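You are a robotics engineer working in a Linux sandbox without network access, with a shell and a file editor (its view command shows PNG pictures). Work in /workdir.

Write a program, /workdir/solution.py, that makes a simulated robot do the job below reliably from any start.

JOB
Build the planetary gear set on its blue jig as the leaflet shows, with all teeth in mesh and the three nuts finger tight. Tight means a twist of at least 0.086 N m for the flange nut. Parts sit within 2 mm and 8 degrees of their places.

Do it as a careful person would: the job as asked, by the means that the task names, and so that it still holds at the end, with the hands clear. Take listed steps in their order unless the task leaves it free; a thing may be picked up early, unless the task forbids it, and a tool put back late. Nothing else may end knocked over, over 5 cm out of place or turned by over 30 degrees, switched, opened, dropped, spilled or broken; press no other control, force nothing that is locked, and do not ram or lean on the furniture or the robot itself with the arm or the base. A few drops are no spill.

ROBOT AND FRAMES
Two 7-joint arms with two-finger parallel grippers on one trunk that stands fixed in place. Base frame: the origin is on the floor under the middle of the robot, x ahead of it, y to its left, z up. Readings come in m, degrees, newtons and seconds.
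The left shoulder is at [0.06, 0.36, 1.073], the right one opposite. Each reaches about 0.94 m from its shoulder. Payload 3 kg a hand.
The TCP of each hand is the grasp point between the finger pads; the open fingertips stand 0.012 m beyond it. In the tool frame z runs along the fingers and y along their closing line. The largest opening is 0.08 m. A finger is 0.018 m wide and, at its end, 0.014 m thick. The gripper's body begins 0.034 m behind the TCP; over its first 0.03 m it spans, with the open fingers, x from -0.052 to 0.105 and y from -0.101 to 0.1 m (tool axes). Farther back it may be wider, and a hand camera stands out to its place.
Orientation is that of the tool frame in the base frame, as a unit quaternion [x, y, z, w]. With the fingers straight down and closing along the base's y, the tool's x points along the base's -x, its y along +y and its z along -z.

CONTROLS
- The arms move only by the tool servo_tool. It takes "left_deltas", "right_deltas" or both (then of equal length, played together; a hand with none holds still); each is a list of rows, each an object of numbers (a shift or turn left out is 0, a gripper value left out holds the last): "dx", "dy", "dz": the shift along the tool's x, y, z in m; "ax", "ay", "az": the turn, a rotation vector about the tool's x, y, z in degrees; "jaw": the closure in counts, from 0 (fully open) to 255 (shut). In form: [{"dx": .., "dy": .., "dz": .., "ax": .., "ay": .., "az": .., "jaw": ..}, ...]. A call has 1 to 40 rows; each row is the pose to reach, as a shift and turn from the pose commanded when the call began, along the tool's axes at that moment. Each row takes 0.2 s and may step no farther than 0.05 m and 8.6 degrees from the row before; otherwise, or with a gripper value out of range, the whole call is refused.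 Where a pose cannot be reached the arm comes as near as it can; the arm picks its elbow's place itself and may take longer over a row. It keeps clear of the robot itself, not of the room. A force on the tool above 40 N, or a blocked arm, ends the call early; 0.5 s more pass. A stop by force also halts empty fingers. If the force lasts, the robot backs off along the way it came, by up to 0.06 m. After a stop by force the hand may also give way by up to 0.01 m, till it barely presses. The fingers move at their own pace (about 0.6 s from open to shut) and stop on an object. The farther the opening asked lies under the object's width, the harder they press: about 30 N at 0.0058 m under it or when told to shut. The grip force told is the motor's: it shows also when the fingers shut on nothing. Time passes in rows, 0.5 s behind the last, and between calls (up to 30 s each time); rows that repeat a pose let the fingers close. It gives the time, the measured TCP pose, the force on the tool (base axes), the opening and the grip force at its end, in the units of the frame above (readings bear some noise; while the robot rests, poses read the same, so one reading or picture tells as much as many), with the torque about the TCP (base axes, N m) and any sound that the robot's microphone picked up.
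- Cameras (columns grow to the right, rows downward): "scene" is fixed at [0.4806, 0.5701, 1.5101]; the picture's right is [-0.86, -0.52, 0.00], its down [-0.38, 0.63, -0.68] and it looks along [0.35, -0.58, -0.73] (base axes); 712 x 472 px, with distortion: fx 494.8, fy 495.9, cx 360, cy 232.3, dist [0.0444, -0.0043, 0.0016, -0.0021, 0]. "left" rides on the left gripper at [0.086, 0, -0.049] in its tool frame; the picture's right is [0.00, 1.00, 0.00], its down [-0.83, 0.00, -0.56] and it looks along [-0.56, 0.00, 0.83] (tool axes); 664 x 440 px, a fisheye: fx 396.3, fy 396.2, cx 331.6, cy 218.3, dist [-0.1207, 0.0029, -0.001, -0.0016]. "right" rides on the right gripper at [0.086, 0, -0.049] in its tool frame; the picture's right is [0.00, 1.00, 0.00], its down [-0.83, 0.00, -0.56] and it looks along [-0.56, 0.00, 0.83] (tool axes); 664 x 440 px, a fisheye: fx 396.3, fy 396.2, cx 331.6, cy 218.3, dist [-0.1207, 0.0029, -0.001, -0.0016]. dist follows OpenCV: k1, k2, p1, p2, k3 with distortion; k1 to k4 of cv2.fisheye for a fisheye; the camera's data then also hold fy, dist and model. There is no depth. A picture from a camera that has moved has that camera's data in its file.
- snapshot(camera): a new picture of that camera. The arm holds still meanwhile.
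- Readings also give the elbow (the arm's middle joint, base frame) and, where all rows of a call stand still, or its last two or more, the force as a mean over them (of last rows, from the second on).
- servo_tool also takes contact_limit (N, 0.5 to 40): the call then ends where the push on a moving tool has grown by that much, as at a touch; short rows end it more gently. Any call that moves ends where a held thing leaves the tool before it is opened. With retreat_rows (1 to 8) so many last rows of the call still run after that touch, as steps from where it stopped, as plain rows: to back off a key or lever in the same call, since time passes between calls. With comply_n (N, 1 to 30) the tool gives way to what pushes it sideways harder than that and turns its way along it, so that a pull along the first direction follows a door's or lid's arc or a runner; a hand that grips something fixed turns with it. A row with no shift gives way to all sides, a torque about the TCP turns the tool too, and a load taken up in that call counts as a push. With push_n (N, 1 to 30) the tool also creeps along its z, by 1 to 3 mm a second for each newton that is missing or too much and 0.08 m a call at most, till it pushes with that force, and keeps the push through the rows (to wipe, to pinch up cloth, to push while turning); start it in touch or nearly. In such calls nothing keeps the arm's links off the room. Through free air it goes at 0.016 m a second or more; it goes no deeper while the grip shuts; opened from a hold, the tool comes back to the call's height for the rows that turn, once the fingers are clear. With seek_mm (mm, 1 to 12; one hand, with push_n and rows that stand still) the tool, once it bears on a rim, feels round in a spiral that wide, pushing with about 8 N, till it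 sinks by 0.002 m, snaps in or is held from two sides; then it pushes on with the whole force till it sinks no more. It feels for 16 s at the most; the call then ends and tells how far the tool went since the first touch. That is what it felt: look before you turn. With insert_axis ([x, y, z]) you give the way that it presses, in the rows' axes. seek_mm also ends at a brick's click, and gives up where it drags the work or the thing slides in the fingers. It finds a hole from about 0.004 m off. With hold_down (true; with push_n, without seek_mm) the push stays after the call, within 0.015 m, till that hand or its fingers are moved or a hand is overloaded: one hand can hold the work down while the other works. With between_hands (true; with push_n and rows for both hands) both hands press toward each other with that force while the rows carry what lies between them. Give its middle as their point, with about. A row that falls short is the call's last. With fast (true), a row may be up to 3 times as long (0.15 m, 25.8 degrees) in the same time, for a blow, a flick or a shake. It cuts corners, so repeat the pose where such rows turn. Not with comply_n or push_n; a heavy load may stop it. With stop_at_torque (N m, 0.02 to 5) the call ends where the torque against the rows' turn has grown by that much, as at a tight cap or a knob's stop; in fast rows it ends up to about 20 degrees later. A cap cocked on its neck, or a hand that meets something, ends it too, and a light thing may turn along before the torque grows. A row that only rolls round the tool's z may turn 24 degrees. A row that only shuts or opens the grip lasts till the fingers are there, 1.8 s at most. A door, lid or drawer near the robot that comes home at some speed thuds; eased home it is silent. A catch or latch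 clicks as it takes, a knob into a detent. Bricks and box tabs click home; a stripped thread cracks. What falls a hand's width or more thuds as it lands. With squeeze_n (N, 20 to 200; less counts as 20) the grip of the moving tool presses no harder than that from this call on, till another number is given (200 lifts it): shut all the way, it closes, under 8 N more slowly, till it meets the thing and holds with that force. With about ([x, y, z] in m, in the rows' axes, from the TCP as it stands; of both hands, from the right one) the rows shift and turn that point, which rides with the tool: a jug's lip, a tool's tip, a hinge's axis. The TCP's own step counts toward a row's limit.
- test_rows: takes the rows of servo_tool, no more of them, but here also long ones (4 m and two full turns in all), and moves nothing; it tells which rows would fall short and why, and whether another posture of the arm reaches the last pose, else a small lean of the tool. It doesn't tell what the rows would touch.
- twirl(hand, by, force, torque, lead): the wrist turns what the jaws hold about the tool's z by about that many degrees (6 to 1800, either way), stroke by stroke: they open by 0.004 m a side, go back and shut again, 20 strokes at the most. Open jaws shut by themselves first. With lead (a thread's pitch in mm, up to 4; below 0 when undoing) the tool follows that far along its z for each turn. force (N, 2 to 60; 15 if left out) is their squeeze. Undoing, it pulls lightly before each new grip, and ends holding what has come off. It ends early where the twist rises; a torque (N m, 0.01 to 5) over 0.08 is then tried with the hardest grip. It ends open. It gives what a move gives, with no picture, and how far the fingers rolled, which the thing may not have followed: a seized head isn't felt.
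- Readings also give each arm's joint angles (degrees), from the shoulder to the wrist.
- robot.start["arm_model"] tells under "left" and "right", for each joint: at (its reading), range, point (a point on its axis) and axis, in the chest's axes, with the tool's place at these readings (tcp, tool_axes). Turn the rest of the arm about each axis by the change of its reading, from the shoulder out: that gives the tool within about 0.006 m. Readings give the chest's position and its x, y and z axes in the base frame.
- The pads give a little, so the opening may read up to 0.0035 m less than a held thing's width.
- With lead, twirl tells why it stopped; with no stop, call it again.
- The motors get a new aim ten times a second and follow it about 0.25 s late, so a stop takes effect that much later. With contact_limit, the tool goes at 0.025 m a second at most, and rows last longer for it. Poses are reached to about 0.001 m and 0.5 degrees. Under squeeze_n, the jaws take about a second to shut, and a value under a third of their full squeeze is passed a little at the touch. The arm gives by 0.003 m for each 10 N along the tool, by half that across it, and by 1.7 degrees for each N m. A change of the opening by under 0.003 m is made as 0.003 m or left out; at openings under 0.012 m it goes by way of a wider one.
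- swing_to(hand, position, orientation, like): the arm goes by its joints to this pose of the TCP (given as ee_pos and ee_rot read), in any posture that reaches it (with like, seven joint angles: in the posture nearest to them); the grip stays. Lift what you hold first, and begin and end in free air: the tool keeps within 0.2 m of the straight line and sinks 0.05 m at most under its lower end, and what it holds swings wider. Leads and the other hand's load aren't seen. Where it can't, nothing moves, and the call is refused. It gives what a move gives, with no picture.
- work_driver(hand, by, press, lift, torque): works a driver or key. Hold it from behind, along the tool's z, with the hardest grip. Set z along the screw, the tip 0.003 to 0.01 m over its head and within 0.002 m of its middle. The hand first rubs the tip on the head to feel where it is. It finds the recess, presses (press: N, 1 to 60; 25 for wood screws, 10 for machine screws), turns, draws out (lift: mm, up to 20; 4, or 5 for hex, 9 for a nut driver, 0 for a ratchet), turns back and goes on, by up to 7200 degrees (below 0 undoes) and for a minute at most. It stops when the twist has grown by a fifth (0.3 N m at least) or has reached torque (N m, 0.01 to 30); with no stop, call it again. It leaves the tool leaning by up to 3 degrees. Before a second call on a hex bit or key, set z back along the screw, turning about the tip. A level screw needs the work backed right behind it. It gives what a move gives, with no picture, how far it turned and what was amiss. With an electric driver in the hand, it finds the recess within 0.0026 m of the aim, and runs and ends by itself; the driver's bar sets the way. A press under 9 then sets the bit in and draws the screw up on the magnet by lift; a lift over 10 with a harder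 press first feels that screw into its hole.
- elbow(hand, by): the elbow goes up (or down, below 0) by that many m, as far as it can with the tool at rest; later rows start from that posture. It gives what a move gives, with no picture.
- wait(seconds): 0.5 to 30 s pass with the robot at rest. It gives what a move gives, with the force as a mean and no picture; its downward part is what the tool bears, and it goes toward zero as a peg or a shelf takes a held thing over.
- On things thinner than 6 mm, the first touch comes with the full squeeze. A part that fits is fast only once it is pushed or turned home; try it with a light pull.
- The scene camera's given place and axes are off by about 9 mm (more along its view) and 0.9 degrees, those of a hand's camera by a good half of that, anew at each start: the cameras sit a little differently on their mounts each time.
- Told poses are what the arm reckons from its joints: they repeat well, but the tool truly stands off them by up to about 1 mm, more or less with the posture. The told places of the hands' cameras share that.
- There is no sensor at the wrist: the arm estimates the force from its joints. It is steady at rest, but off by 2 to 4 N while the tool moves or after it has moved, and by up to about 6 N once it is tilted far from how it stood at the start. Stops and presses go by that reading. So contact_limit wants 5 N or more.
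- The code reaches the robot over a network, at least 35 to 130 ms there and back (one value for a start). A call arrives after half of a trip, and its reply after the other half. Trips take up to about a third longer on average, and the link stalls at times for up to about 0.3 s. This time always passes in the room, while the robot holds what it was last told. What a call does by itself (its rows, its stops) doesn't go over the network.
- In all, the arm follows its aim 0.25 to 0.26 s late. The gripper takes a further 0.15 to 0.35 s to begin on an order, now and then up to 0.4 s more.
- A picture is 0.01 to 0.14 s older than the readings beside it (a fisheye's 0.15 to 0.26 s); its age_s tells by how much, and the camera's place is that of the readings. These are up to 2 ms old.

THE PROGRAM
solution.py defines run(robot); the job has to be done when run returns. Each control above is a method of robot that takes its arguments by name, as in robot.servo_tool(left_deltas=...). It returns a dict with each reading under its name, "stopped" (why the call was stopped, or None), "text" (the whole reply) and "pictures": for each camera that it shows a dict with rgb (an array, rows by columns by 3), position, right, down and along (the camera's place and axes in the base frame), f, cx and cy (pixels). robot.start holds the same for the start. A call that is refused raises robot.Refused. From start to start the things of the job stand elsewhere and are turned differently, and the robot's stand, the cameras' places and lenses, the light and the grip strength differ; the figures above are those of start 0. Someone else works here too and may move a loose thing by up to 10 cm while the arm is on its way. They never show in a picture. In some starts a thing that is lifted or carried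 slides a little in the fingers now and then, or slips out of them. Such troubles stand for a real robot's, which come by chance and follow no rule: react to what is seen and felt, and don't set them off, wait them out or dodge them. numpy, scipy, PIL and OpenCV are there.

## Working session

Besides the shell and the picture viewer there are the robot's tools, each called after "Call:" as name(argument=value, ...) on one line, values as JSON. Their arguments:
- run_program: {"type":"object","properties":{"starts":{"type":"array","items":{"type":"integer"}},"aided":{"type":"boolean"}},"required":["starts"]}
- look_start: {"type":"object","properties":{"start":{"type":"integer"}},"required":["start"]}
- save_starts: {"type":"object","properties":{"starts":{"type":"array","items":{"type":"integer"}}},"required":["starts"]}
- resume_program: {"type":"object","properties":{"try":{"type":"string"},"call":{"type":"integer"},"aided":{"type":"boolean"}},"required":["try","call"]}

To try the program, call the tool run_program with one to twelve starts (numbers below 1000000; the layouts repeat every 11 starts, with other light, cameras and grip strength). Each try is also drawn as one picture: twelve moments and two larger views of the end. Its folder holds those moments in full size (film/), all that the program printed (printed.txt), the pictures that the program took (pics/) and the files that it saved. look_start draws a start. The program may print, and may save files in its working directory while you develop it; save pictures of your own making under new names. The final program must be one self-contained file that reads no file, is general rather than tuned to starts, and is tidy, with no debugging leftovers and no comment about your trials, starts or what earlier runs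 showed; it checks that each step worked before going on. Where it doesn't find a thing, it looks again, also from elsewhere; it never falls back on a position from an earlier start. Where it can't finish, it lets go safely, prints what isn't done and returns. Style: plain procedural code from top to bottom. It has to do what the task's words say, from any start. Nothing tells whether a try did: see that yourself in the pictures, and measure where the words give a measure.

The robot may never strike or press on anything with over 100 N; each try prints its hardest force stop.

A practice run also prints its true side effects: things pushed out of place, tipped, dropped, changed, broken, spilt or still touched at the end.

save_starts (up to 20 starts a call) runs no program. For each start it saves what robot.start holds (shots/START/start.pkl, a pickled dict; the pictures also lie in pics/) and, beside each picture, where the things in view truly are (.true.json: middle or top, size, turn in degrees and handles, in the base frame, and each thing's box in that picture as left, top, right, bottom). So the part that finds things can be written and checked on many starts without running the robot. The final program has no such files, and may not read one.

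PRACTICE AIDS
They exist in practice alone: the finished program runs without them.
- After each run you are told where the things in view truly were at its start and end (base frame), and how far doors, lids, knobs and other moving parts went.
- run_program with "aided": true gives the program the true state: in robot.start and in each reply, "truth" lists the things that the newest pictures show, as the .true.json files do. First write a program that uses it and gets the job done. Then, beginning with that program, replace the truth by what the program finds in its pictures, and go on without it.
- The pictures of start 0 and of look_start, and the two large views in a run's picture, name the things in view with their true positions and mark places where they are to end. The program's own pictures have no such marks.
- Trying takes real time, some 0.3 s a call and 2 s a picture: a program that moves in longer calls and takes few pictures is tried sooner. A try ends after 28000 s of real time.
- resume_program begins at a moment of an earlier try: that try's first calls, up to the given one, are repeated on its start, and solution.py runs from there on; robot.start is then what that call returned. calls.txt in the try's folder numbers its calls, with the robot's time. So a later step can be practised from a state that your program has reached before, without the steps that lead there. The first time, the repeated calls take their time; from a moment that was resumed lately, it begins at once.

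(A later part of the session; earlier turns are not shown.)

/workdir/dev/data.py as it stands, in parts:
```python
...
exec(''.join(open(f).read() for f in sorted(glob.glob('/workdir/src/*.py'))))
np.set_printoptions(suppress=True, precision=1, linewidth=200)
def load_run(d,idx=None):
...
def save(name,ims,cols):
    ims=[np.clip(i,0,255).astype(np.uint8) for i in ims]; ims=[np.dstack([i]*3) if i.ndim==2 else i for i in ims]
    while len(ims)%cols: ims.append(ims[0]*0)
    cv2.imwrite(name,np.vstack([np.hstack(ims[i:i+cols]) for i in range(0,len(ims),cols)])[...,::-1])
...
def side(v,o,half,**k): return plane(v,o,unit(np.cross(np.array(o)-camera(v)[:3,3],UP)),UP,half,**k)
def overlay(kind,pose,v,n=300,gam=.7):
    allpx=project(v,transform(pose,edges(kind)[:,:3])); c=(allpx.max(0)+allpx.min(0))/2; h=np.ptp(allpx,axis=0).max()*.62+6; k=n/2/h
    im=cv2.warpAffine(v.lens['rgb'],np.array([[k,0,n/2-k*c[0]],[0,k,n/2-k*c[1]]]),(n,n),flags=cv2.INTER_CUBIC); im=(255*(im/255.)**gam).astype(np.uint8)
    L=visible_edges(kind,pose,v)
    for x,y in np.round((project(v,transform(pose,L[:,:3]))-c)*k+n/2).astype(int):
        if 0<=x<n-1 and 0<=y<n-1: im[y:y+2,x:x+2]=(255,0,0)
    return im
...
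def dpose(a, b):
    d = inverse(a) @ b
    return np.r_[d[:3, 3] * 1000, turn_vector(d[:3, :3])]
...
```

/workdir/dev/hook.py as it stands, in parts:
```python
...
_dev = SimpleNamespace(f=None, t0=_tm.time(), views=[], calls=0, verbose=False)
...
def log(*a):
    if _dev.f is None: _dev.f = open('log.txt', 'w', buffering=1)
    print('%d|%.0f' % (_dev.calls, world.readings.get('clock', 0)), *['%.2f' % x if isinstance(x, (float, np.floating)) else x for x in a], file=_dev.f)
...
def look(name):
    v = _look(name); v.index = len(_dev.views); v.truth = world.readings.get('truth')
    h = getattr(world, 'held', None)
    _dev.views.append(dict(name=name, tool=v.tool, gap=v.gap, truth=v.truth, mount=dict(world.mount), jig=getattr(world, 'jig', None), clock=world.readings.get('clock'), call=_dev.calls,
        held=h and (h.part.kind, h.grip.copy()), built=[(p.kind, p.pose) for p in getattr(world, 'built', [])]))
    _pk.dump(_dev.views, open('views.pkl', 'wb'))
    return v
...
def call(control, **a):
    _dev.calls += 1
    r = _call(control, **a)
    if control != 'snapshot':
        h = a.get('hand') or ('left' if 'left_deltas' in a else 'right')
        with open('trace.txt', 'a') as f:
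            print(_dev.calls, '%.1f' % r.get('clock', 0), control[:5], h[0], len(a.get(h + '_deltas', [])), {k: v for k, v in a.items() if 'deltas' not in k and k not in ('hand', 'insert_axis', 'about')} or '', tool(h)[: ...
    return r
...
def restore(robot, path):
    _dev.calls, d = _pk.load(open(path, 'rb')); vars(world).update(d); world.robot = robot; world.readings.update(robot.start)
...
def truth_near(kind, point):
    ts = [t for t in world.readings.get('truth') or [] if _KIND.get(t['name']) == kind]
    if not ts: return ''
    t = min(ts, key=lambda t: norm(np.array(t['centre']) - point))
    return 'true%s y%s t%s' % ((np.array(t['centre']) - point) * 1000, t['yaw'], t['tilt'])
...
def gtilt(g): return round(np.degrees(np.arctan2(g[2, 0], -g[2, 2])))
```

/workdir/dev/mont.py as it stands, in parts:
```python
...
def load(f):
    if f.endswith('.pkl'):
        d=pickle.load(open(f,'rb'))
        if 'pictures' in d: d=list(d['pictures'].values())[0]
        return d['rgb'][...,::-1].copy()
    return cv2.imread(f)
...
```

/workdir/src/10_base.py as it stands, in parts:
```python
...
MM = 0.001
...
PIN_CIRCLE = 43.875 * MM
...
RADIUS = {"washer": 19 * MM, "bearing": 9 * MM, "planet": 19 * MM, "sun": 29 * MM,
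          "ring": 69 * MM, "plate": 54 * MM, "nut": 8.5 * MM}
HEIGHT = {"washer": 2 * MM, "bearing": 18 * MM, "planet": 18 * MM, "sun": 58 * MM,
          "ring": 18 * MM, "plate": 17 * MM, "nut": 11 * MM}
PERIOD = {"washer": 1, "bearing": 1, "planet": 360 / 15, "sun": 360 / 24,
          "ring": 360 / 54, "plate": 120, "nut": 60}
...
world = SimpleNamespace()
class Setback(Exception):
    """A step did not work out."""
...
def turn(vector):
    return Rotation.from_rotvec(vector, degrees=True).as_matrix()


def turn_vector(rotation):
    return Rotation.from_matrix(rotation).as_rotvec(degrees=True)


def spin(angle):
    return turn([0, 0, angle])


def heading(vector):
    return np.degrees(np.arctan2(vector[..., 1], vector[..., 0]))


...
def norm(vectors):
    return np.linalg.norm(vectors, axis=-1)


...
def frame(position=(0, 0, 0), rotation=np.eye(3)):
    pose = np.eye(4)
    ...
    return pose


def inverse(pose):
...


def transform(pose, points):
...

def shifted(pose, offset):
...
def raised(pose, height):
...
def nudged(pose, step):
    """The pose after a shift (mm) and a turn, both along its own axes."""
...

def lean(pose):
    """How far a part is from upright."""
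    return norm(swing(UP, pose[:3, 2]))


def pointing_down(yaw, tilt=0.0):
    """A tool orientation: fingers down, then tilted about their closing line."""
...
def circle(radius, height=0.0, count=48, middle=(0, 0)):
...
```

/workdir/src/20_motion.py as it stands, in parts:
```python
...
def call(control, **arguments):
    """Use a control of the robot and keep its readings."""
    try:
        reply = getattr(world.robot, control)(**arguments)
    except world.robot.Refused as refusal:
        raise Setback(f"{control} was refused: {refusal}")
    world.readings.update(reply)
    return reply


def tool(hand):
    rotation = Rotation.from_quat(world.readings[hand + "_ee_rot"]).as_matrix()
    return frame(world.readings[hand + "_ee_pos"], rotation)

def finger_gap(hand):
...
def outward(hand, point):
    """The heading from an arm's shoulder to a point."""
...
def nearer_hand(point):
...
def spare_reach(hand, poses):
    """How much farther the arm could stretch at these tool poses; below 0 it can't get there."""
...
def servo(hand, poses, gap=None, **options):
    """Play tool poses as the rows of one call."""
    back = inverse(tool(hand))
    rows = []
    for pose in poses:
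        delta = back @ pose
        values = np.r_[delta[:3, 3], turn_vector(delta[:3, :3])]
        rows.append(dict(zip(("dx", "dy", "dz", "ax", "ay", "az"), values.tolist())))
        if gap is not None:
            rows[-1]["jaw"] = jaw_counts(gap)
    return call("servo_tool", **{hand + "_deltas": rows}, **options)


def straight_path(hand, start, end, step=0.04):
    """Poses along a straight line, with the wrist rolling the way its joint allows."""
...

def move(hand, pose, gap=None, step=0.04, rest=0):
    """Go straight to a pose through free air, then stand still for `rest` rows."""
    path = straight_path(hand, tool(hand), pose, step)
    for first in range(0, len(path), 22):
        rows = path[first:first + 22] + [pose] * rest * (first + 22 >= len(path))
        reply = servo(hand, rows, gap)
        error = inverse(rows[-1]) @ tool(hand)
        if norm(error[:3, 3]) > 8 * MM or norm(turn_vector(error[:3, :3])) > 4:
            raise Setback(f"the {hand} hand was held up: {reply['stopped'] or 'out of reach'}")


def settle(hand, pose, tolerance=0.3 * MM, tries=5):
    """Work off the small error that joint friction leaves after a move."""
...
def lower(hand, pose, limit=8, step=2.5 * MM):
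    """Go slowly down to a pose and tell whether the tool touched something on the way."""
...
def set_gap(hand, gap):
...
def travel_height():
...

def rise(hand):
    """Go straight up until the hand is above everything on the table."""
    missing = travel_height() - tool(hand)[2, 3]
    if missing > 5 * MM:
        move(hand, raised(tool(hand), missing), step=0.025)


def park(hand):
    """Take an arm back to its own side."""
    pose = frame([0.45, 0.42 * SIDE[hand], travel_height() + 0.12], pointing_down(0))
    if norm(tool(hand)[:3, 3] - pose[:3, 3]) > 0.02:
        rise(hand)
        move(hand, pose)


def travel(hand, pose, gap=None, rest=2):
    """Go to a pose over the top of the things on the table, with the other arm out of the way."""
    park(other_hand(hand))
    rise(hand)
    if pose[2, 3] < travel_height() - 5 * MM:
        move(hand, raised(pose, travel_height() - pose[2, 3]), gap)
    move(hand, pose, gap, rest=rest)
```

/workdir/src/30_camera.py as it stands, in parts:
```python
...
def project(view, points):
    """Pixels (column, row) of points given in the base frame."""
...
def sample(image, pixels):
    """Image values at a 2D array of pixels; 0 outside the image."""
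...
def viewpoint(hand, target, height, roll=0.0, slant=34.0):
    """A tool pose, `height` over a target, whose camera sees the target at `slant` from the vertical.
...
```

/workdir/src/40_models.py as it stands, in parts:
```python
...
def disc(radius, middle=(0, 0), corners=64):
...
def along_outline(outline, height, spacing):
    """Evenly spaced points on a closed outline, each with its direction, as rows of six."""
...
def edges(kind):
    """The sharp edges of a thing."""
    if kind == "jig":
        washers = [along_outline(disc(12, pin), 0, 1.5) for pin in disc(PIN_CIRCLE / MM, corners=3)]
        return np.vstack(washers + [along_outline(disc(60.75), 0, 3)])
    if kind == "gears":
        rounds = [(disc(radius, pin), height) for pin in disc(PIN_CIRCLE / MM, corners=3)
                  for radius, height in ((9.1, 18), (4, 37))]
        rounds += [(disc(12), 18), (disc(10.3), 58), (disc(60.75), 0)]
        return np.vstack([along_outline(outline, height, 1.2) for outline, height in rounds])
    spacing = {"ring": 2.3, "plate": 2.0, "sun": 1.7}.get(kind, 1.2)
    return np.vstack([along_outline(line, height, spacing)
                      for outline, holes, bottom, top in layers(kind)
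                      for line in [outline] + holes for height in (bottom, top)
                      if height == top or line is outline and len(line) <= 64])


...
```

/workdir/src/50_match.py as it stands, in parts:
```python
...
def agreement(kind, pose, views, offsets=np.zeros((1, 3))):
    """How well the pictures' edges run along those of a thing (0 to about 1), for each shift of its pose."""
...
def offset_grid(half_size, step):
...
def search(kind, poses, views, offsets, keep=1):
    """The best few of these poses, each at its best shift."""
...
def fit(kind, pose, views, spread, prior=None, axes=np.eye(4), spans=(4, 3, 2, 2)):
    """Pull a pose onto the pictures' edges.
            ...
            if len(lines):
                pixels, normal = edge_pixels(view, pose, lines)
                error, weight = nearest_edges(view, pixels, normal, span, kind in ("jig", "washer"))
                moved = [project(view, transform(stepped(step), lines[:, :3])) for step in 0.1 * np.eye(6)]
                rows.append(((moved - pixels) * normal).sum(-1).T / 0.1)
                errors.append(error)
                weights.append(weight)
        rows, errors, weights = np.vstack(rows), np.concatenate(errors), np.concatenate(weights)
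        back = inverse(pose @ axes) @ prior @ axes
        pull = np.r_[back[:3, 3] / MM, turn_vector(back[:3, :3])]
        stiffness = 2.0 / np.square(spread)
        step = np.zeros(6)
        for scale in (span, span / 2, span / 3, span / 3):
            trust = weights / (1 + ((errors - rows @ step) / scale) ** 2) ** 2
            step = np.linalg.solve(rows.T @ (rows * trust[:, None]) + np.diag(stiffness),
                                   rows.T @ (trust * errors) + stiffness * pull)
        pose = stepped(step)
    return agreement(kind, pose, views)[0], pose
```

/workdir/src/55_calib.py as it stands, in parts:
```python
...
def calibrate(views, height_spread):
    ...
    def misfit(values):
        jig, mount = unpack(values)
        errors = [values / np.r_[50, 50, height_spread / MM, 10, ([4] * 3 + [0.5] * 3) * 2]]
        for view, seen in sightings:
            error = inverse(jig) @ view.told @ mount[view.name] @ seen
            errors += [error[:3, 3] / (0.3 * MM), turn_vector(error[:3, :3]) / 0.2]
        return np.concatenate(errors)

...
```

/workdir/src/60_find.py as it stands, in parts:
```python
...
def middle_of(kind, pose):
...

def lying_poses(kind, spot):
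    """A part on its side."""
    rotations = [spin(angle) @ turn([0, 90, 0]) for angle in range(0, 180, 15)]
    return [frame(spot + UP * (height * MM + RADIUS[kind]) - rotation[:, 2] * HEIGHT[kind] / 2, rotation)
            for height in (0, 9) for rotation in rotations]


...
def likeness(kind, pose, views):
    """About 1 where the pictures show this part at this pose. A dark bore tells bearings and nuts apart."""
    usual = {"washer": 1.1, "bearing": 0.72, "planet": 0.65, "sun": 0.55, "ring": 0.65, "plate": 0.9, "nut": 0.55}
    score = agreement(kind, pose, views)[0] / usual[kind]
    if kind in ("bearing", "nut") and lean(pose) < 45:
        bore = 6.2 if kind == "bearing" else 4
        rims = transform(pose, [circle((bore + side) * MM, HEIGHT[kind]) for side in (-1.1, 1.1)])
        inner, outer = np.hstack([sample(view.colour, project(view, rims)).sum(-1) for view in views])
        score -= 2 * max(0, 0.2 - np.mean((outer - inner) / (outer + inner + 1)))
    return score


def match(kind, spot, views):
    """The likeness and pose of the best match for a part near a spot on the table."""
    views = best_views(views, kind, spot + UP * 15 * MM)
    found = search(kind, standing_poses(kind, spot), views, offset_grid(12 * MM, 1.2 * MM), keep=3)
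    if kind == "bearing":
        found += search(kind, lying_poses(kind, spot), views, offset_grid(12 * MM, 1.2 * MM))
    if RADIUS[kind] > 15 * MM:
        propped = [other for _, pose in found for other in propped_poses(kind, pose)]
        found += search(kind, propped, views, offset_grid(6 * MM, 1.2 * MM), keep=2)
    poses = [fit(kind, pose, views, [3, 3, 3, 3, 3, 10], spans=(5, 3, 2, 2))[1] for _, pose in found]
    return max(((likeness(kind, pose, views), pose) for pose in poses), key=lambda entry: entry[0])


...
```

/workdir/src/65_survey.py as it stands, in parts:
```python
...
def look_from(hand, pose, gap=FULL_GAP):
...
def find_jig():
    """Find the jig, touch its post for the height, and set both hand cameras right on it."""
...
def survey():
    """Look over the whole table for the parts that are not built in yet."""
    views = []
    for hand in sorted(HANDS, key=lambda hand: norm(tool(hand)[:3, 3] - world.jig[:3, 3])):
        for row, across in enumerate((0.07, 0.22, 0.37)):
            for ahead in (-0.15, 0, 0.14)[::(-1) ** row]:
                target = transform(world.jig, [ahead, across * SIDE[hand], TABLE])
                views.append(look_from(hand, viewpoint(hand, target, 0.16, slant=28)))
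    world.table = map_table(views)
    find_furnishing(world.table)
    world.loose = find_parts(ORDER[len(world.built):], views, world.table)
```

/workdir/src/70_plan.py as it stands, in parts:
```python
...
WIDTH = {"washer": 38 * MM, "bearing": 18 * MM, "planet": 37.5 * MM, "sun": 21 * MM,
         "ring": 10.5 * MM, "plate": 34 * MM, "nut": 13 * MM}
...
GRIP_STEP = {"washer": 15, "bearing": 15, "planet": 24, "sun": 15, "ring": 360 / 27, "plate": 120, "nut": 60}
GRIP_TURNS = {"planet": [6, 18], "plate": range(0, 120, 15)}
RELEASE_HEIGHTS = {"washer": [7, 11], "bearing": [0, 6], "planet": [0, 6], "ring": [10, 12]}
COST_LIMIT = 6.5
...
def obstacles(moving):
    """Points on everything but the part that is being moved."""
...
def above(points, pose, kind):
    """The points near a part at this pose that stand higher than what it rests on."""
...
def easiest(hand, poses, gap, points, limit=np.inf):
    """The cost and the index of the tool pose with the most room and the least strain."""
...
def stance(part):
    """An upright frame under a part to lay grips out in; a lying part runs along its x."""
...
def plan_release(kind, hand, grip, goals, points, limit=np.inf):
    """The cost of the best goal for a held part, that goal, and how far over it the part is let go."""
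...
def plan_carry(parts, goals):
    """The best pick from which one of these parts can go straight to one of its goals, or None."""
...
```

```bash
cd /workdir; python3 - <<'EOF'
def sub(p,a,b):
    s=open(p).read(); assert s.count(a)==1,(p,a,s.count(a)); open(p,'w').write(s.replace(a,b))
sub('src/10_base.py','''def lean(pose):''','''def difference(pose, other):
    """The shift (mm) and the turn that nudge one pose onto another."""
    delta = inverse(pose) @ other
    return np.r_[delta[:3, 3] / MM, turn_vector(delta[:3, :3])]


def lean(pose):''')
sub('src/50_match.py','''        back = inverse(pose @ axes) @ prior @ axes
        pull = np.r_[back[:3, 3] / MM, turn_vector(back[:3, :3])]
''','''        pull = difference(pose @ axes, prior @ axes)
''')
sub('src/55_calib.py','''            error = inverse(jig) @ view.told @ mount[view.name] @ seen
            errors += [error[:3, 3] / (0.3 * MM), turn_vector(error[:3, :3]) / 0.2]
''','''            errors.append(difference(jig, view.told @ mount[view.name] @ seen) / ([0.3] * 3 + [0.2] * 3))
''')
sub('src/20_motion.py','''    world.readings.update(reply)
    return reply
''','''    world.readings.update(reply)
    held = world.held
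    if held and finger_gap(held.hand) < 0.6 * held.gap:
        world.held = None
        raise Setback(f"the {held.part.kind} slipped out of the fingers")
    return reply
''')
sub('src/20_motion.py','''    back = inverse(tool(hand))
    rows = []
    for pose in poses:
        delta = back @ pose
        values = np.r_[delta[:3, 3], turn_vector(delta[:3, :3])]
''','''    rows = []
    for pose in poses:
        values = difference(tool(hand), pose) * [MM, MM, MM, 1, 1, 1]
''')
sub('src/20_motion.py','''        reply = servo(hand, rows, gap)
        error = inverse(rows[-1]) @ tool(hand)
        if norm(error[:3, 3]) > 8 * MM or norm(turn_vector(error[:3, :3])) > 4:
            raise Setback(f"the {hand} hand was held up: {reply['stopped'] or 'out of reach'}")
''','''        stopped = servo(hand, rows, gap)["stopped"]
        if not stopped and not arrived(hand, rows[-1]):
            stopped = servo(hand, straight_path(hand, tool(hand), rows[-1], step)[:40])["stopped"]
        if not arrived(hand, rows[-1]):
            raise Setback(f"the {hand} hand was held up: {stopped or 'out of reach'}")
''')
sub('src/20_motion.py','''def move(hand''','''def arrived(hand, pose):
    error = difference(pose, tool(hand))
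    return norm(error[:3]) < 8 and norm(error[3:]) < 4


def move(hand''')
sub('src/20_motion.py','''def park(hand):''','''def cross(hand, pose, gap=None, rest=0):
    """Go through the air over the table, round the front of the leaflet."""
    corners = []
    for end in (tool(hand), pose):
        beyond = transform(inverse(world.jig), end[:3, 3])[0] - 0.08
        if beyond > 0.04:
            corners.append(shifted(end, -beyond * world.jig[:3, 0]))
    if norm((pose - tool(hand))[:2, 3]) > 0.03:
        for corner in corners:
            move(hand, corner, gap)
    move(hand, pose, gap, rest=rest)


def park(hand):''')
sub('src/20_motion.py','''        rise(hand)
        move(hand, pose)
''','''        rise(hand)
        cross(hand, pose)
''')
sub('src/20_motion.py','''        move(hand, raised(pose, travel_height() - pose[2, 3]), gap)
    move(hand, pose, gap, rest=rest)''','''        cross(hand, raised(pose, travel_height() - pose[2, 3]), gap)
    cross(hand, pose, gap, rest)''')
sub('src/40_models.py','''    if kind == "gears":
        rounds = [(disc(radius, pin), height) for pin in disc(PIN_CIRCLE / MM, corners=3)
                  for radius, height in ((9.1, 18), (4, 37))]
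        rounds += [(disc(12), 18), (disc(10.3), 58), (disc(60.75), 0)]
        return np.vstack([along_outline(outline, height, 1.2) for outline, height in rounds])
''','')
sub('src/60_find.py','''    """About 1 where the pictures show this part at this pose. A dark bore tells bearings and nuts apart."""
    usual = {"washer": 1.1, "bearing": 0.72, "planet": 0.65, "sun": 0.55, "ring": 0.65, "plate": 0.9, "nut": 0.55}
    score = agreement(kind, pose, views)[0] / usual[kind]
    if kind in ("bearing", "nut") and lean(pose) < 45:
        bore = 6.2 if kind == "bearing" else 4
        rims = transform(pose, [circle((bore + side) * MM, HEIGHT[kind]) for side in (-1.1, 1.1)])
        inner, outer = np.hstack([sample(view.colour, project(view, rims)).sum(-1) for view in views])
        score -= 2 * max(0, 0.2 - np.mean((outer - inner) / (outer + inner + 1)))
    return score
''','''    """About 1 where the pictures show this part at this pose."""
    usual = {"washer": 1.1, "bearing": 0.72, "planet": 0.65, "sun": 0.55, "ring": 0.65, "plate": 0.9, "nut": 0.55}
    return agreement(kind, pose, views)[0] / usual[kind]


def bore_doubt(kind, pose, views):
    """Above 0 where a standing bearing or nut lacks the dark bore that tells the two apart."""
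    if kind not in ("bearing", "nut") or lean(pose) > 45:
        return 0
    bore = 6.2 if kind == "bearing" else 4
    rims = transform(pose, [circle((bore + side) * MM, HEIGHT[kind]) for side in (-1.1, 1.1)])
    inner, outer = np.hstack([sample(view.colour, project(view, rims)).sum(-1) for view in views])
    return 2 * max(0, 0.2 - np.mean((outer - inner) / (outer + inner + 1)))
''')
sub('src/60_find.py','''    return max(((likeness(kind, pose, views), pose) for pose in poses), key=lambda entry: entry[0])''','''    scores = [likeness(kind, pose, views) - bore_doubt(kind, pose, views) for pose in poses]
    return max(scores), poses[np.argmax(scores)]''')
EOF
cat > dev/ed.py <<'EOF'
def sub(p,a,b):
    p='/workdir/'+p; s=open(p).read(); assert s.count(a)==1,(p,a,s.count(a)); open(p,'w').write(s.replace(a,b))
EOF
cat > tmp/ver.py <<'EOF'
exec(open('dev/data.py').read())
def seat_of(k,i):
    if k in('bearing','planet','nut'): return world.jig@frame(rotation=spin(120*i))@frame([PIN_CIRCLE,0,.033 if k=='nut' else 0])
    return world.jig@frame([0,0,{'washer':-.002,'plate':.0185}.get(k,0)])
ims=[]
for s in (18,19):
    d=f'runs/008_start{s}'
    meta=pickle.load(open(d+'/views.pkl','rb')); J,M=pickle.load(open(d+'/cal.pkl','rb'))
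    for i in [i for i,m in enumerate(meta) if m['held']]:
        if i+1>=len(meta): continue
        V=load_run(d,[i+1]); world.mount,world.jig=M,J
        k,g=meta[i]['held']; seat=seat_of(k,sum(b==k for b,_ in meta[i]['built']))
        def best(z): 
            sc,p=search(k,[nudged(seat,[0,0,z,0,0,a]) for a in np.arange(0,PERIOD[k],np.degrees(.001/RADIUS[k]))],V,offset_grid(.001,.0005))[0]; return likeness(k,p,V),p
        l,p=best(0); q=fit(k,p,V,[1,1,1,.01,.01,5])[1]
        print(s,k,'%.2f'%l,'others',np.round([best(z)[0] for z in (-4,4,8,12,18)],2)*10,'fit %.2f'%likeness(k,q,V),dpose(seat,q))
        if s==19: ims.append(overlay(k,q,V[0],n=240))
save('tmp/m.png',ims,6)
EOF
python3 tmp/ver.py
```

```text
18 washer 0.65 others [ 1.3  3.9  0.6  2.2 -0.5] fit 0.64 [-0.5  0.5 -0.1  0.   0.  -0. ]
18 bearing 0.71 others [5.5 6.4 3.6 1.4 1.8] fit 0.71 [ 0.5  0.6  0.2  0.   0.  -0.2]
18 bearing 0.84 others [4.9 7.5 4.1 1.1 3.7] fit 0.84 [-0.4  0.9  0.2 -0.  -0.   0. ]
18 bearing 0.72 others [4.2 6.9 3.8 1.1 2.1] fit 0.72 [-0.6 -1.1  0.   0.  -0.  -0. ]
18 planet 0.90 others [4.  4.2 1.8 1.4 0.5] fit 0.99 [-0.6  0.  -0.6 -0.  -0.  -0. ]
18 planet 0.83 others [ 1.8  4.4  2.4  0.9 -0.1] fit 0.89 [ 0.6  1.  -0.4 -0.   0.   0.6]
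18 planet 0.71 others [ 2.   2.8  0.9 -0.6  0.8] fit 0.82 [-0.7 -0.5 -0.3  0.  -0.  22.5]
18 sun 1.15 others [10.4  9.6  6.8  5.2  3.6] fit 1.18 [-0.6  0.1 -0.3 -0.   0.  13.6]
18 ring 0.68 others [4.  2.8 2.3 1.5 2.9] fit 0.68 [-1.  -0.3 -0.1  0.  -0.   5.3]
19 washer 0.62 others [ 1.4  4.   0.6  2.1 -0.4] fit 0.61 [-0.3  0.3 -0.1  0.  -0.   0.3]
19 bearing 0.74 others [6.  6.6 4.6 2.1 2.2] fit 0.74 [ 0.6 -0.3  0.3  0.   0.  -0.4]
19 bearing 0.70 others [4.2 6.3 3.8 1.3 2.2] fit 0.69 [ 0.7  0.8  0.2 -0.   0.   0.3]
19 bearing 0.65 others [ 4.   3.9  0.2 -0.4  3.1] fit 0.65 [-1.  -0.4 -0.2 -0.  -0.   0. ]
19 planet 0.86 others [5.9 5.3 2.2 1.3 0.3] fit 0.93 [-0.5  0.2 -0.5  0.  -0.   0.2]
19 planet 0.96 others [ 2.9  2.7  0.8 -0.4  1.4] fit 1.05 [-0.3  0.5 -0.2  0.  -0.   0.5]
19 planet 1.13 others [7.9 9.  3.3 2.9 1.2] fit 1.21 [ 1.   0.1 -0.4  0.   0.   0.4]
19 sun 1.11 others [8.6 7.9 3.4 1.6 2. ] fit 1.14 [-0.2  0.2 -0.  -0.   0.   0. ]
19 ring 0.14 others [1.8 2.2 2.7 3.1 2.5] fit 0.17 [-2.2  1.1  0.7 -0.  -0.   6.6]
19 plate 0.70 others [3.4 5.3 4.  2.8 1.7] fit 0.76 [ -0.2  -0.3   1.2  -0.    0.  120. ]
19 nut 0.95 others [7.  9.4 4.9 3.  1.4] fit 0.96 [-0.6  0.4  0.1  0.  -0.  -0.7]
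19 nut 1.22 others [7.6 7.8 2.7 2.5 1. ] fit 1.24 [-0.4 -0.1  0.2 -0.  -0.  29.1]
```

View /workdir/tmp/m.png

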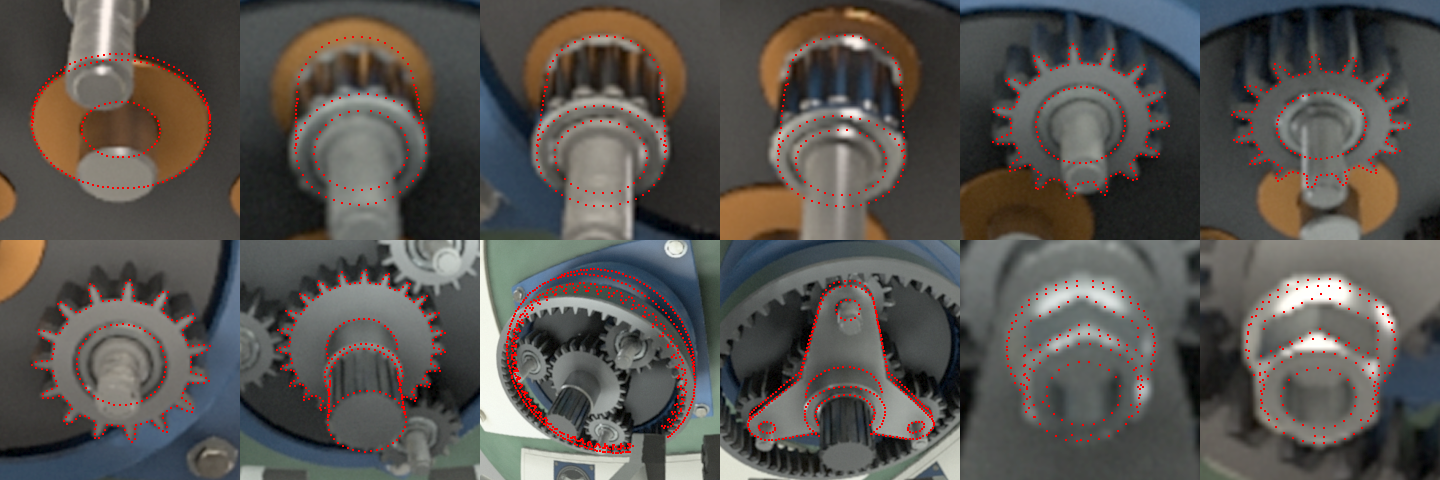

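```bash
cd /workdir; cat > src/80_steps.py <<'EOF'


# ---------------------------------------------------------------- picking and setting down

def refresh(part, views, half_size):
    """Find a part again in close pictures; it must still be about where it was."""
    kind, known = part.kind, part.pose
    tilt = 2 if lean(known) > 0.1 else 0.01
    pose = search(kind, [known], views, offset_grid(half_size, 0.6 * MM))[0][1]
    pose = fit(kind, pose, views, [3, 3, 0.7, tilt, tilt, 10 if PERIOD[kind] > 1 or lean(known) > 50 else 0.01],
               prior=known, axes=inverse(known) @ stance(part))[1]
    if likeness(kind, pose, views[-1:]) < 0.45:
        raise Setback(f"the {kind} is no longer where it was")
    part.pose = pose


def pick(plan):
    """Look at a part closely, grip it and lift it clear."""
    part, hand, kind = plan.part, plan.hand, plan.part.kind
    target = stance(part) @ plan.approach
    lookout = shifted(target, -0.09 * target[:3, 2])
    views = [look_from(hand, raised(lookout, travel_height() - lookout[2, 3]), plan.gap)]
    refresh(part, views, 9 * MM)
    move(hand, raised(stance(part) @ plan.approach, 75 * MM))
    move(hand, raised(stance(part) @ plan.approach, 30 * MM), step=15 * MM, rest=2)
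    refresh(part, views + [look(hand)], 2 * MM)

    target = stance(part) @ plan.approach
    settle(hand, raised(target, 24 * MM))
    lower(hand, target)
    world.failed.append(target)
    if tool(hand)[2, 3] - target[2, 3] > 3 * MM:
        raise Setback(f"something is in the way at the {kind}")
    set_gap(hand, 0)
    if abs(finger_gap(hand) - WIDTH[kind]) > 3.5 * MM:
        set_gap(hand, plan.gap)
        raise Setback(f"the fingers did not close on the {kind}")
    world.failed.pop()
    grip = nudged(plan.grip, difference(target, tool(hand)) * [1, 0, 1, 0, 1, 0])
    world.held = SimpleNamespace(part=part, hand=hand, grip=grip, gap=finger_gap(hand))
    move(hand, raised(tool(hand), 20 * MM), step=7 * MM)
    rise(hand)


def check_grip():
    """See whether the held part has slid in the fingers, and go by its new place if so."""
    held = world.held
    kind, view = held.part.kind, look(held.hand)
    expected = view.tool @ inverse(held.grip)
    offsets = offset_grid(6 * MM, 0.5 * MM)[:, [0, 2, 1]] @ view.tool[:3, :3].T
    poses = [nudged(view.tool, [0, 0, 0, 0, angle, 0]) @ inverse(held.grip) for angle in (0, -5, 5, -10, 10)]
    pose = search(kind, poses, [view], offsets)[0][1]
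    pose = fit(kind, pose, [view], [2, 0.3, 2, 1, 4, 2], prior=expected, axes=held.grip)[1]
    return likeness(kind, pose, [view]), inverse(pose) @ view.tool


def let_go():
    """Open the fingers a little and draw them up off the part."""
    held, world.held = world.held, None
    set_gap(held.hand, WIDTH[held.part.kind] + 6 * MM)
    move(held.hand, raised(tool(held.hand), 45 * MM), step=10 * MM, rest=2)


def free_spots(part):
    """Roomy places on the bare table or a board, within easy reach of both arms."""
    table = world.table
    taken = abs(table.local[..., :2]).max(-1) < 0.09
    for other in world.loose:
        if other is not part:
            taken |= norm((table.grid - other.pose[:3, 3])[..., :2]) < RADIUS[other.kind] + 10 * MM
    room = ndimage.distance_transform_edt(~taken) * MAP_CELL - RADIUS[part.kind]
    stretch = np.max([norm((table.grid - SHOULDER[hand])[..., :2]) for hand in HANDS], axis=0)
    spots = []
    for surface, height in ((table.bare, 0), (table.boards & (table.outlines < 0.6), BOARD_THICKNESS)):
        level = ndimage.distance_transform_edt(np.pad(surface & table.inside, 1))[1:-1, 1:-1] * MAP_CELL
        merit = np.minimum(room, 0.06) - 0.4 * np.maximum(stretch - 0.66, 0)
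        merit[(level < RADIUS[part.kind] + 15 * MM) | (room < 5 * MM)] = -np.inf
        for _ in range(3):
            if np.isfinite(merit.max()):
                spot = table.grid.reshape(-1, 3)[merit.argmax()]
                spots.append((merit.max(), spot + UP * height))
                merit[norm(table.grid - spot) < 0.08] = -np.inf
    return [spot for _, spot in sorted(spots, key=lambda entry: -entry[0])]


def set_down():
    """Put the held part on a free place, upright if the grip allows, to be gripped anew from there."""
    part, hand, grip = world.held.part, world.held.hand, world.held.grip
    kind, points, spots = part.kind, obstacles(part), free_spots(part)
    choices = [[frame(spot, spin(angle)) for angle in range(0, 360, 15)] for spot in spots]
    choices += [[lying_pose(kind, spot, outward(hand, spot) + angle) for angle in (0, 180)] for spot in spots]
    for goals in choices:
        cost, index = easiest(hand, goals @ grip, WIDTH[kind] + 6 * MM, above(points, goals[0], kind), COST_LIMIT)
        if cost < COST_LIMIT:
            travel(hand, raised(goals[index], 30 * MM) @ grip)
            lower(hand, raised(goals[index], -1.5 * MM) @ grip, limit=6)
            part.pose = goals[index]
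            return let_go()
    raise Setback(f"there is no place to set the {kind} down")


# ---------------------------------------------------------------- building

# Heights of a part's underside on the jig, in mm: clear of all that it goes over, where it meets
# its close fit, and where it comes to rest (a nut: on the start of its thread).
LEVELS = {"washer": (30, 13, -2), "bearing": (45, 19, 0), "planet": (45, 18, 0), "sun": (45, 18, 0),
          "ring": (66, 18, 0), "plate": (66, 37, 19), "nut": (48, 37, 33.5)}


def seat_for(kind):
    """Where the next part of a kind belongs; gears are turned so that their teeth will mesh."""
    count = sum(part.kind == kind for part in world.built)
    angle = mesh_angle() if kind == "ring" else 120 * count
    place = [PIN_CIRCLE * (ORDER.count(kind) == 3), 0, LEVELS[kind][2] * MM]
    return world.jig @ frame(rotation=spin(angle)) @ frame(place)


def fit_on_seat(kind, seat, view):
    """The likeness and pose of a part on its seat, however it is turned there."""
    poses = [seat @ frame(rotation=spin(angle)) for angle in np.arange(0, PERIOD[kind], np.degrees(MM / RADIUS[kind]))]
    pose = search(kind, poses, [view], offset_grid(1.2 * MM, 0.6 * MM))[0][1]
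    pose = fit(kind, pose, [view], [1, 1, 1, 0.01, 0.01, 5])[1]
    return likeness(kind, pose, [view]), pose


def mesh_angle():
    """The ring's turn at which its teeth meet the gaps of the planets, as these were last seen."""
    angles = [heading((inverse(world.jig) @ part.pose)[:3, 0]) for part in world.built if part.kind == "planet"]
    tooth_share = np.angle(np.exp(2j * np.pi * np.array(angles) / PERIOD["planet"]).sum()) / (2 * np.pi)
    return PERIOD["ring"] * (tooth_share + 0.5)


def sink(hand, height):
    """Go straight down till the tool is at a height or touches; tell how much is missing."""
    lower(hand, raised(tool(hand), height - MM - tool(hand)[2, 3]), step=2 * MM)
    return tool(hand)[2, 3] - height


def insert(goal, release_height):
    """Lower the held part onto its seat; where it bears on a rim, feel round for the way in."""
    held = world.held
    hand, kind = held.hand, held.part.kind
    clear, close, rest = np.array(LEVELS[kind]) * MM
    travel(hand, raised(goal, clear - rest + 10 * MM) @ held.grip)
    check_grip()
    target = goal @ held.grip
    settle(hand, raised(target, clear - rest), tolerance=0.6 * MM)
    if not lower(hand, raised(target, close - rest + 3 * MM)):
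        settle(hand, raised(target, close - rest + 3 * MM))
    for width in (3, 4, 6):
        if sink(hand, target[2, 3] + release_height) < 2 * MM or kind == "ring":
            return
        servo(hand, [tool(hand)] * 2, push_n=8, seek_mm=width, insert_axis=(-tool(hand)[2, :3]).tolist())
        if tool(hand)[2, 3] - target[2, 3] - release_height < 2 * MM:
            return
    if tool(hand)[2, 3] - target[2, 3] > (close - rest) * 0.75:
        raise Setback(f"the {kind} does not go in")


def confirm(part, seat, hand):
    """Check in a picture, and in others if that one leaves doubt, that a part is on its seat."""
    view = look(hand)
    for roll in (0, 70, None):
        score, pose = fit_on_seat(part.kind, seat, view)
        if score > 0.45:
            break
        if roll is None:
            raise Setback(f"the {part.kind} is not on its seat")
        view = look_from(hand, viewpoint(hand, seat[:3, 3], 0.1, roll))
    part.pose = frame(seat[:3, 3], pose[:3, :3])
    world.loose = [other for other in world.loose if other is not part]
    world.built.append(part)
    if part.kind == "sun":
        view = look_from(hand, viewpoint(hand, seat[:3, 3], 0.11))
        for planet in [other for other in world.built if other.kind == "planet"]:
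            planet.pose[:3, :3] = fit_on_seat("planet", planet.pose, view)[1][:3, :3]


def build_in(kind):
    """Bring a part of this kind to its seat or, if no grip allows that, to a better place."""
    parts = [part for part in world.loose if part.kind == kind]
    if not parts:
        raise Setback(f"no {kind} is in sight")
    seat = seat_for(kind)
    goals = [seat @ frame(rotation=spin(angle)) for angle in np.arange(0, 359, 15 if kind == "nut" else GRIP_STEP[kind])]
    plan = plan_carry(parts, goals) or min(map(plan_fetch, parts), key=lambda plan: plan.cost)
    pick(plan)
    cost, goal, height = plan_release(kind, plan.hand, plan.grip, goals, above(obstacles(plan.part), seat, kind))
    if cost > COST_LIMIT:
        return set_down()
    insert(goal, height)
    let_go()
    confirm(plan.part, seat, plan.hand)


def tighten(nut):
    """Run a nut down its stud until it is finger tight."""
    hand = nearer_hand(nut.pose[:3, 3])
    point = nut.pose[:3, 3] + UP * 15 * MM
    poses = np.array([frame(point, pointing_down(outward(hand, point), tilt)) for tilt in range(15)])
    pose = poses[np.argmax(spare_reach(hand, raised(poses, -10 * MM)) > 0)]
    travel(hand, raised(pose, 30 * MM), gap=WIDTH["nut"] + 9 * MM)
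    settle(hand, raised(pose, 14 * MM))
    lower(hand, pose)
    for _ in range(6):
        reply = call("twirl", hand=hand, by=1800, lead=1.25, torque=0.2)
        if "torque asked" in (reply["stopped"] or ""):
            world.tight.append(nut)
            return move(hand, raised(tool(hand), 30 * MM), step=10 * MM)
    raise Setback("a nut does not come tight")
EOF
cat > src/90_main.py <<'EOF'


# ---------------------------------------------------------------- the job

def next_step():
    if world.jig is None:
        find_jig()
    elif world.held:
        set_down()
    elif world.stale:
        survey()
    elif len(world.built) < len(ORDER):
        build_in(ORDER[len(world.built)])
    else:
        tighten(world.built[len(world.tight) - 3])


def run(robot):
    vars(world).update(robot=robot, readings=dict(robot.start), jig=None, held=None, stale=True,
                       mount={name: np.eye(4) for name in HANDS + ("scene",)},
                       built=[], tight=[], failed=[], bumps=[])
    for _ in range(40):
        try:
            next_step()
        except Setback as setback:
            print(f"Setback: {setback}")
            world.stale = True
        if len(world.tight) == 3:
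            break
    for hand in HANDS:
        park(hand)
EOF
python3 - <<'EOF'
exec(open('/workdir/dev/ed.py').read())
sub('src/60_find.py','''def lying_poses(kind, spot):
    """A part on its side."""
    rotations = [spin(angle) @ turn([0, 90, 0]) for angle in range(0, 180, 15)]
    return [frame(spot + UP * (height * MM + RADIUS[kind]) - rotation[:, 2] * HEIGHT[kind] / 2, rotation)
            for height in (0, 9) for rotation in rotations]
''','''def lying_pose(kind, spot, angle):
    """A part on its side, with its axis along a heading."""
    return frame(spot + UP * RADIUS[kind], spin(angle) @ turn([0, 90, 0])) @ frame(-UP * HEIGHT[kind] / 2)


def lying_poses(kind, spot):
    return [lying_pose(kind, spot + UP * height * MM, angle) for height in (0, 9) for angle in range(0, 180, 15)]
''')
sub('src/65_survey.py','''views, world.table)
''','''views, world.table)
    world.stale = False
''')
sub('src/70_plan.py','"ring": [10, 12]}','"ring": [15]}')
sub('dev/data.py',"np.set_printoptions(","world.held=None\nnp.set_printoptions(")
EOF
cat > dev/watch.py <<'EOF'
# ---- logging wrappers round the real program
def _wrap(name, before=None, after=None):
    f = globals()[name]
    def g(*a, **k):
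        s = before(*a, **k) if before else None
        r = f(*a, **k)
        if after: after(r, s, *a, **k)
        return r
    globals()[name] = g
def _held_truth():
    h = world.held
    return truth_near(h.part.kind, middle_of(h.part.kind, tool(h.hand) @ inverse(h.grip))) if h else ''
def print(*a, file=None, **k):
    import builtins
    builtins.print(*a, file=file, **k)
    if file is None: log('!!', *a)
_dev.step = 0
def _cp():
    _dev.step += 1
    d = {k: v for k, v in vars(world).items() if k != 'robot'}
    _pk.dump((_dev.calls, d), open(f'cp_{_dev.calls}.pkl', 'wb'))
_wrap('next_step', _cp)
_wrap('find_jig', None, lambda r, s: log('jig', world.jig[:3, 3] * 1000, heading(world.jig[:3, 0])))
_wrap('survey', None, lambda r, s, *a: log('survey', len(world.loose), 'of', 13 - len(world.built), 'min %.2f' % min([p.score for p in world.loose] + [9])))
_wrap('pick', lambda plan: (log('PICK', plan.part.kind, plan.hand, 'tilt', gtilt(plan.grip), 'cost', plan.cost, 'gap %.0f' % (plan.gap * 1000), 'at', plan.part.pose[:3, 3] * 1000, 'lean %.0f' % lean(plan.part.pose)), plan.part.pose)[1],
      lambda r, s, plan: log('  got', (plan.part.pose - s)[:3, 3] * 1000, 'gap', finger_gap(plan.hand) * 1000))
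_wrap('check_grip', lambda: world.held.grip, lambda r, s: log('  inhand', *([r[0], dpose(r[1], s)] if r else []), 'used', dpose(world.held.grip, s), _held_truth()))
_wrap('insert', None, lambda r, s, goal, h: log('  in', (tool(world.held.hand) - raised(goal, h) @ world.held.grip)[:3, 3] * 1000, 'up %.0f' % (h * 1000)))
_wrap('fit_on_seat', None, lambda r, s, kind, seat, view: log('  seat', kind, r[0], dpose(seat, r[1])[[0, 1, 2, 5]], truth_near(kind, middle_of(kind, seat))))
_wrap('set_down', lambda: world.held.part, lambda r, s: log('  SETDOWN', s.pose[:3, 3] * 1000, 'lean %.0f' % lean(s.pose)))
_wrap('tighten', lambda n: log('TIGHTEN'), None)
def _after_call(r, s, control, **a):
    if control == 'twirl': log('  twirl', (tool(a['hand'])[:3, 3] - world.jig[:3, 3]) * 1000, 'lean %.1f' % (180 - lean(tool(a['hand']))), r.get('fingers rolled'), r.get('strokes'), r['stopped'], r.get('sound') or '')
    elif 'seek_mm' in a: log('  seek', (r['stopped'] or '')[30:75])
_wrap('call', None, _after_call)
_run = run
def run(robot):
    try:
        if robot.start.get('clock', 0) > 1:
            _first = [True]; _ns = next_step
            def _resumed():
                if _first.pop() if _first else False: restore(robot, open('/workdir/tmp/resume.txt').read().strip())
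                _ns()
            globals()['next_step'] = _resumed
        _run(robot); log('END built', len(world.built), 'tight', len(world.tight), 'real %.0f' % (_tm.time() - _dev.t0))
    except Exception: log(_tb.format_exc())
EOF
cat > dev/build.sh <<'EOF'
cd /workdir; cat src/*.py dev/hook.py dev/watch.py $@ > solution.py; python3 -c "import ast;ast.parse(open('solution.py').read())"
EOF
bash dev/build.sh
df -h /workdir | tail -1; du -sh runs
```

```text
/dev/vda        252G  2.7G   79G   4% /
1.1G	runs
```

Call:
run_program(starts=[22,23], aided=true)

```text
start 22: the program ran to its end; ended at 1415 s after 481 calls; force stops 0; side effects: none; picture: runs/017_start22/film.png
truly, at the start (base frame, m): bronze thrust washer middle [0.825, -0.164, 0.759], turned -89.0 degrees; needle bearing middle [0.655, 0.025, 0.749], turned 90.0 degrees; planet gear middle [0.792, -0.042, 0.757], turned -41.0 degrees; needle bearing middle [0.722, -0.026, 0.757], turned 132.0 degrees; planet gear middle [0.593, 0.063, 0.749], turned 160.0 degrees; needle bearing middle [0.772, -0.184, 0.757], turned -25.0 degrees; planet gear middle [0.848, -0.296, 0.749], turned 58.0 degrees; sun gear middle [0.762, -0.277, 0.769], turned 130.0 degrees; ring gear middle [0.638, 0.256, 0.757], turned 11.0 degrees; three-armed plate middle [0.823, 0.174, 0.758], turned -149.0 degrees; flange nut middle [0.605, -0.049, 0.763], turned -89.0 degrees; flange nut middle [0.606, -0.115, 0.763], turned -89.0 degrees; flange nut middle [0.607, -0.181, 0.763], turned -89.0 degrees; parts board middle [0.726, -0.113, 0.751], turned -89.0 degrees; parts board middle [0.735, 0.26, 0.751], turned -90.0 degrees
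truly, at the end (base frame, m): planet gear middle [0.738, 0.027, 0.789], turned -70.0 degrees; planet gear middle [0.804, 0.064, 0.789], turned 25.0 degrees; planet gear middle [0.738, 0.103, 0.789], turned 98.0 degrees; sun gear middle [0.76, 0.065, 0.809], turned -122.0 degrees; ring gear middle [0.76, 0.065, 0.789], turned 37.0 degrees; three-armed plate middle [0.771, 0.065, 0.807], turned -90.0 degrees; flange nut middle [0.804, 0.065, 0.81], turned -163.0 degrees; flange nut middle [0.738, 0.103, 0.81], turned -88.0 degrees; flange nut middle [0.738, 0.027, 0.81], turned -59.0 degrees; parts board middle [0.735, 0.26, 0.751], turned -90.0 degrees

start 23: the program ran to its end; ended at 1275 s after 952 calls; force stops 0; side effects: none; picture: runs/017_start23/film.png
truly, at the start (base frame, m): bronze thrust washer middle [0.833, -0.247, 0.759], turned -90.0 degrees; needle bearing middle [0.853, -0.111, 0.757], turned 21.0 degrees; planet gear middle [0.698, -0.365, 0.749], turned 98.0 degrees; needle bearing middle [0.811, 0.09, 0.759], turned -78.0 degrees; planet gear middle [0.606, 0.036, 0.749], turned -130.0 degrees; needle bearing middle [0.633, -0.062, 0.749], turned -20.0 degrees; planet gear middle [0.787, -0.347, 0.749], turned 141.0 degrees; sun gear middle [0.949, -0.316, 0.769], turned -28.0 degrees; ring gear middle [0.626, 0.195, 0.757], turned 84.0 degrees; three-armed plate middle [0.768, 0.305, 0.756], turned 96.0 degrees; flange nut middle [0.615, -0.129, 0.763], turned -90.0 degrees; flange nut middle [0.615, -0.195, 0.763], turned -90.0 degrees; flange nut middle [0.615, -0.261, 0.763], turned -90.0 degrees; parts board middle [0.735, -0.195, 0.751], turned -90.0 degrees; parts board middle [0.735, 0.222, 0.751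], turned -91.0 degrees
truly, at the end (base frame, m): planet gear middle [0.738, 0.052, 0.789], turned -142.0 degrees; planet gear middle [0.803, 0.015, 0.789], turned 170.0 degrees; planet gear middle [0.738, -0.023, 0.789], turned 143.0 degrees; sun gear middle [0.76, 0.015, 0.809], turned -75.0 degrees; ring gear middle [0.759, 0.015, 0.789], turned 57.0 degrees; three-armed plate middle [0.755, 0.024, 0.807], turned 30.0 degrees; flange nut middle [0.804, 0.015, 0.818], turned -119.0 degrees; flange nut middle [0.738, -0.023, 0.818], turned -15.0 degrees; flange nut middle [0.738, 0.053, 0.818], turned -13.0 degrees; parts board middle [0.735, 0.222, 0.751], turned -91.0 degrees; parts board middle [0.735, -0.195, 0.751], turned -90.0 degrees
Setback: the ring slipped out of the fingers
Setback: the left hand was held up: out of reach
Setback: the left hand was held up: out of reach
Setback: the left hand was held up: out of reach
Setback: the left hand was held up: out of reach
Setback: the left hand was held up: out of reach
Setback: the left hand was held up: out of reach
Setback: the left hand was held up: out of reach
Setback: the left hand was held up: out of reach
Setback: the left hand was held up: out of reach
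Setback: the left hand was held up: out of reach
Setback: the left hand was held up: out of reach
Setback: the left hand was held up: out of reach
```

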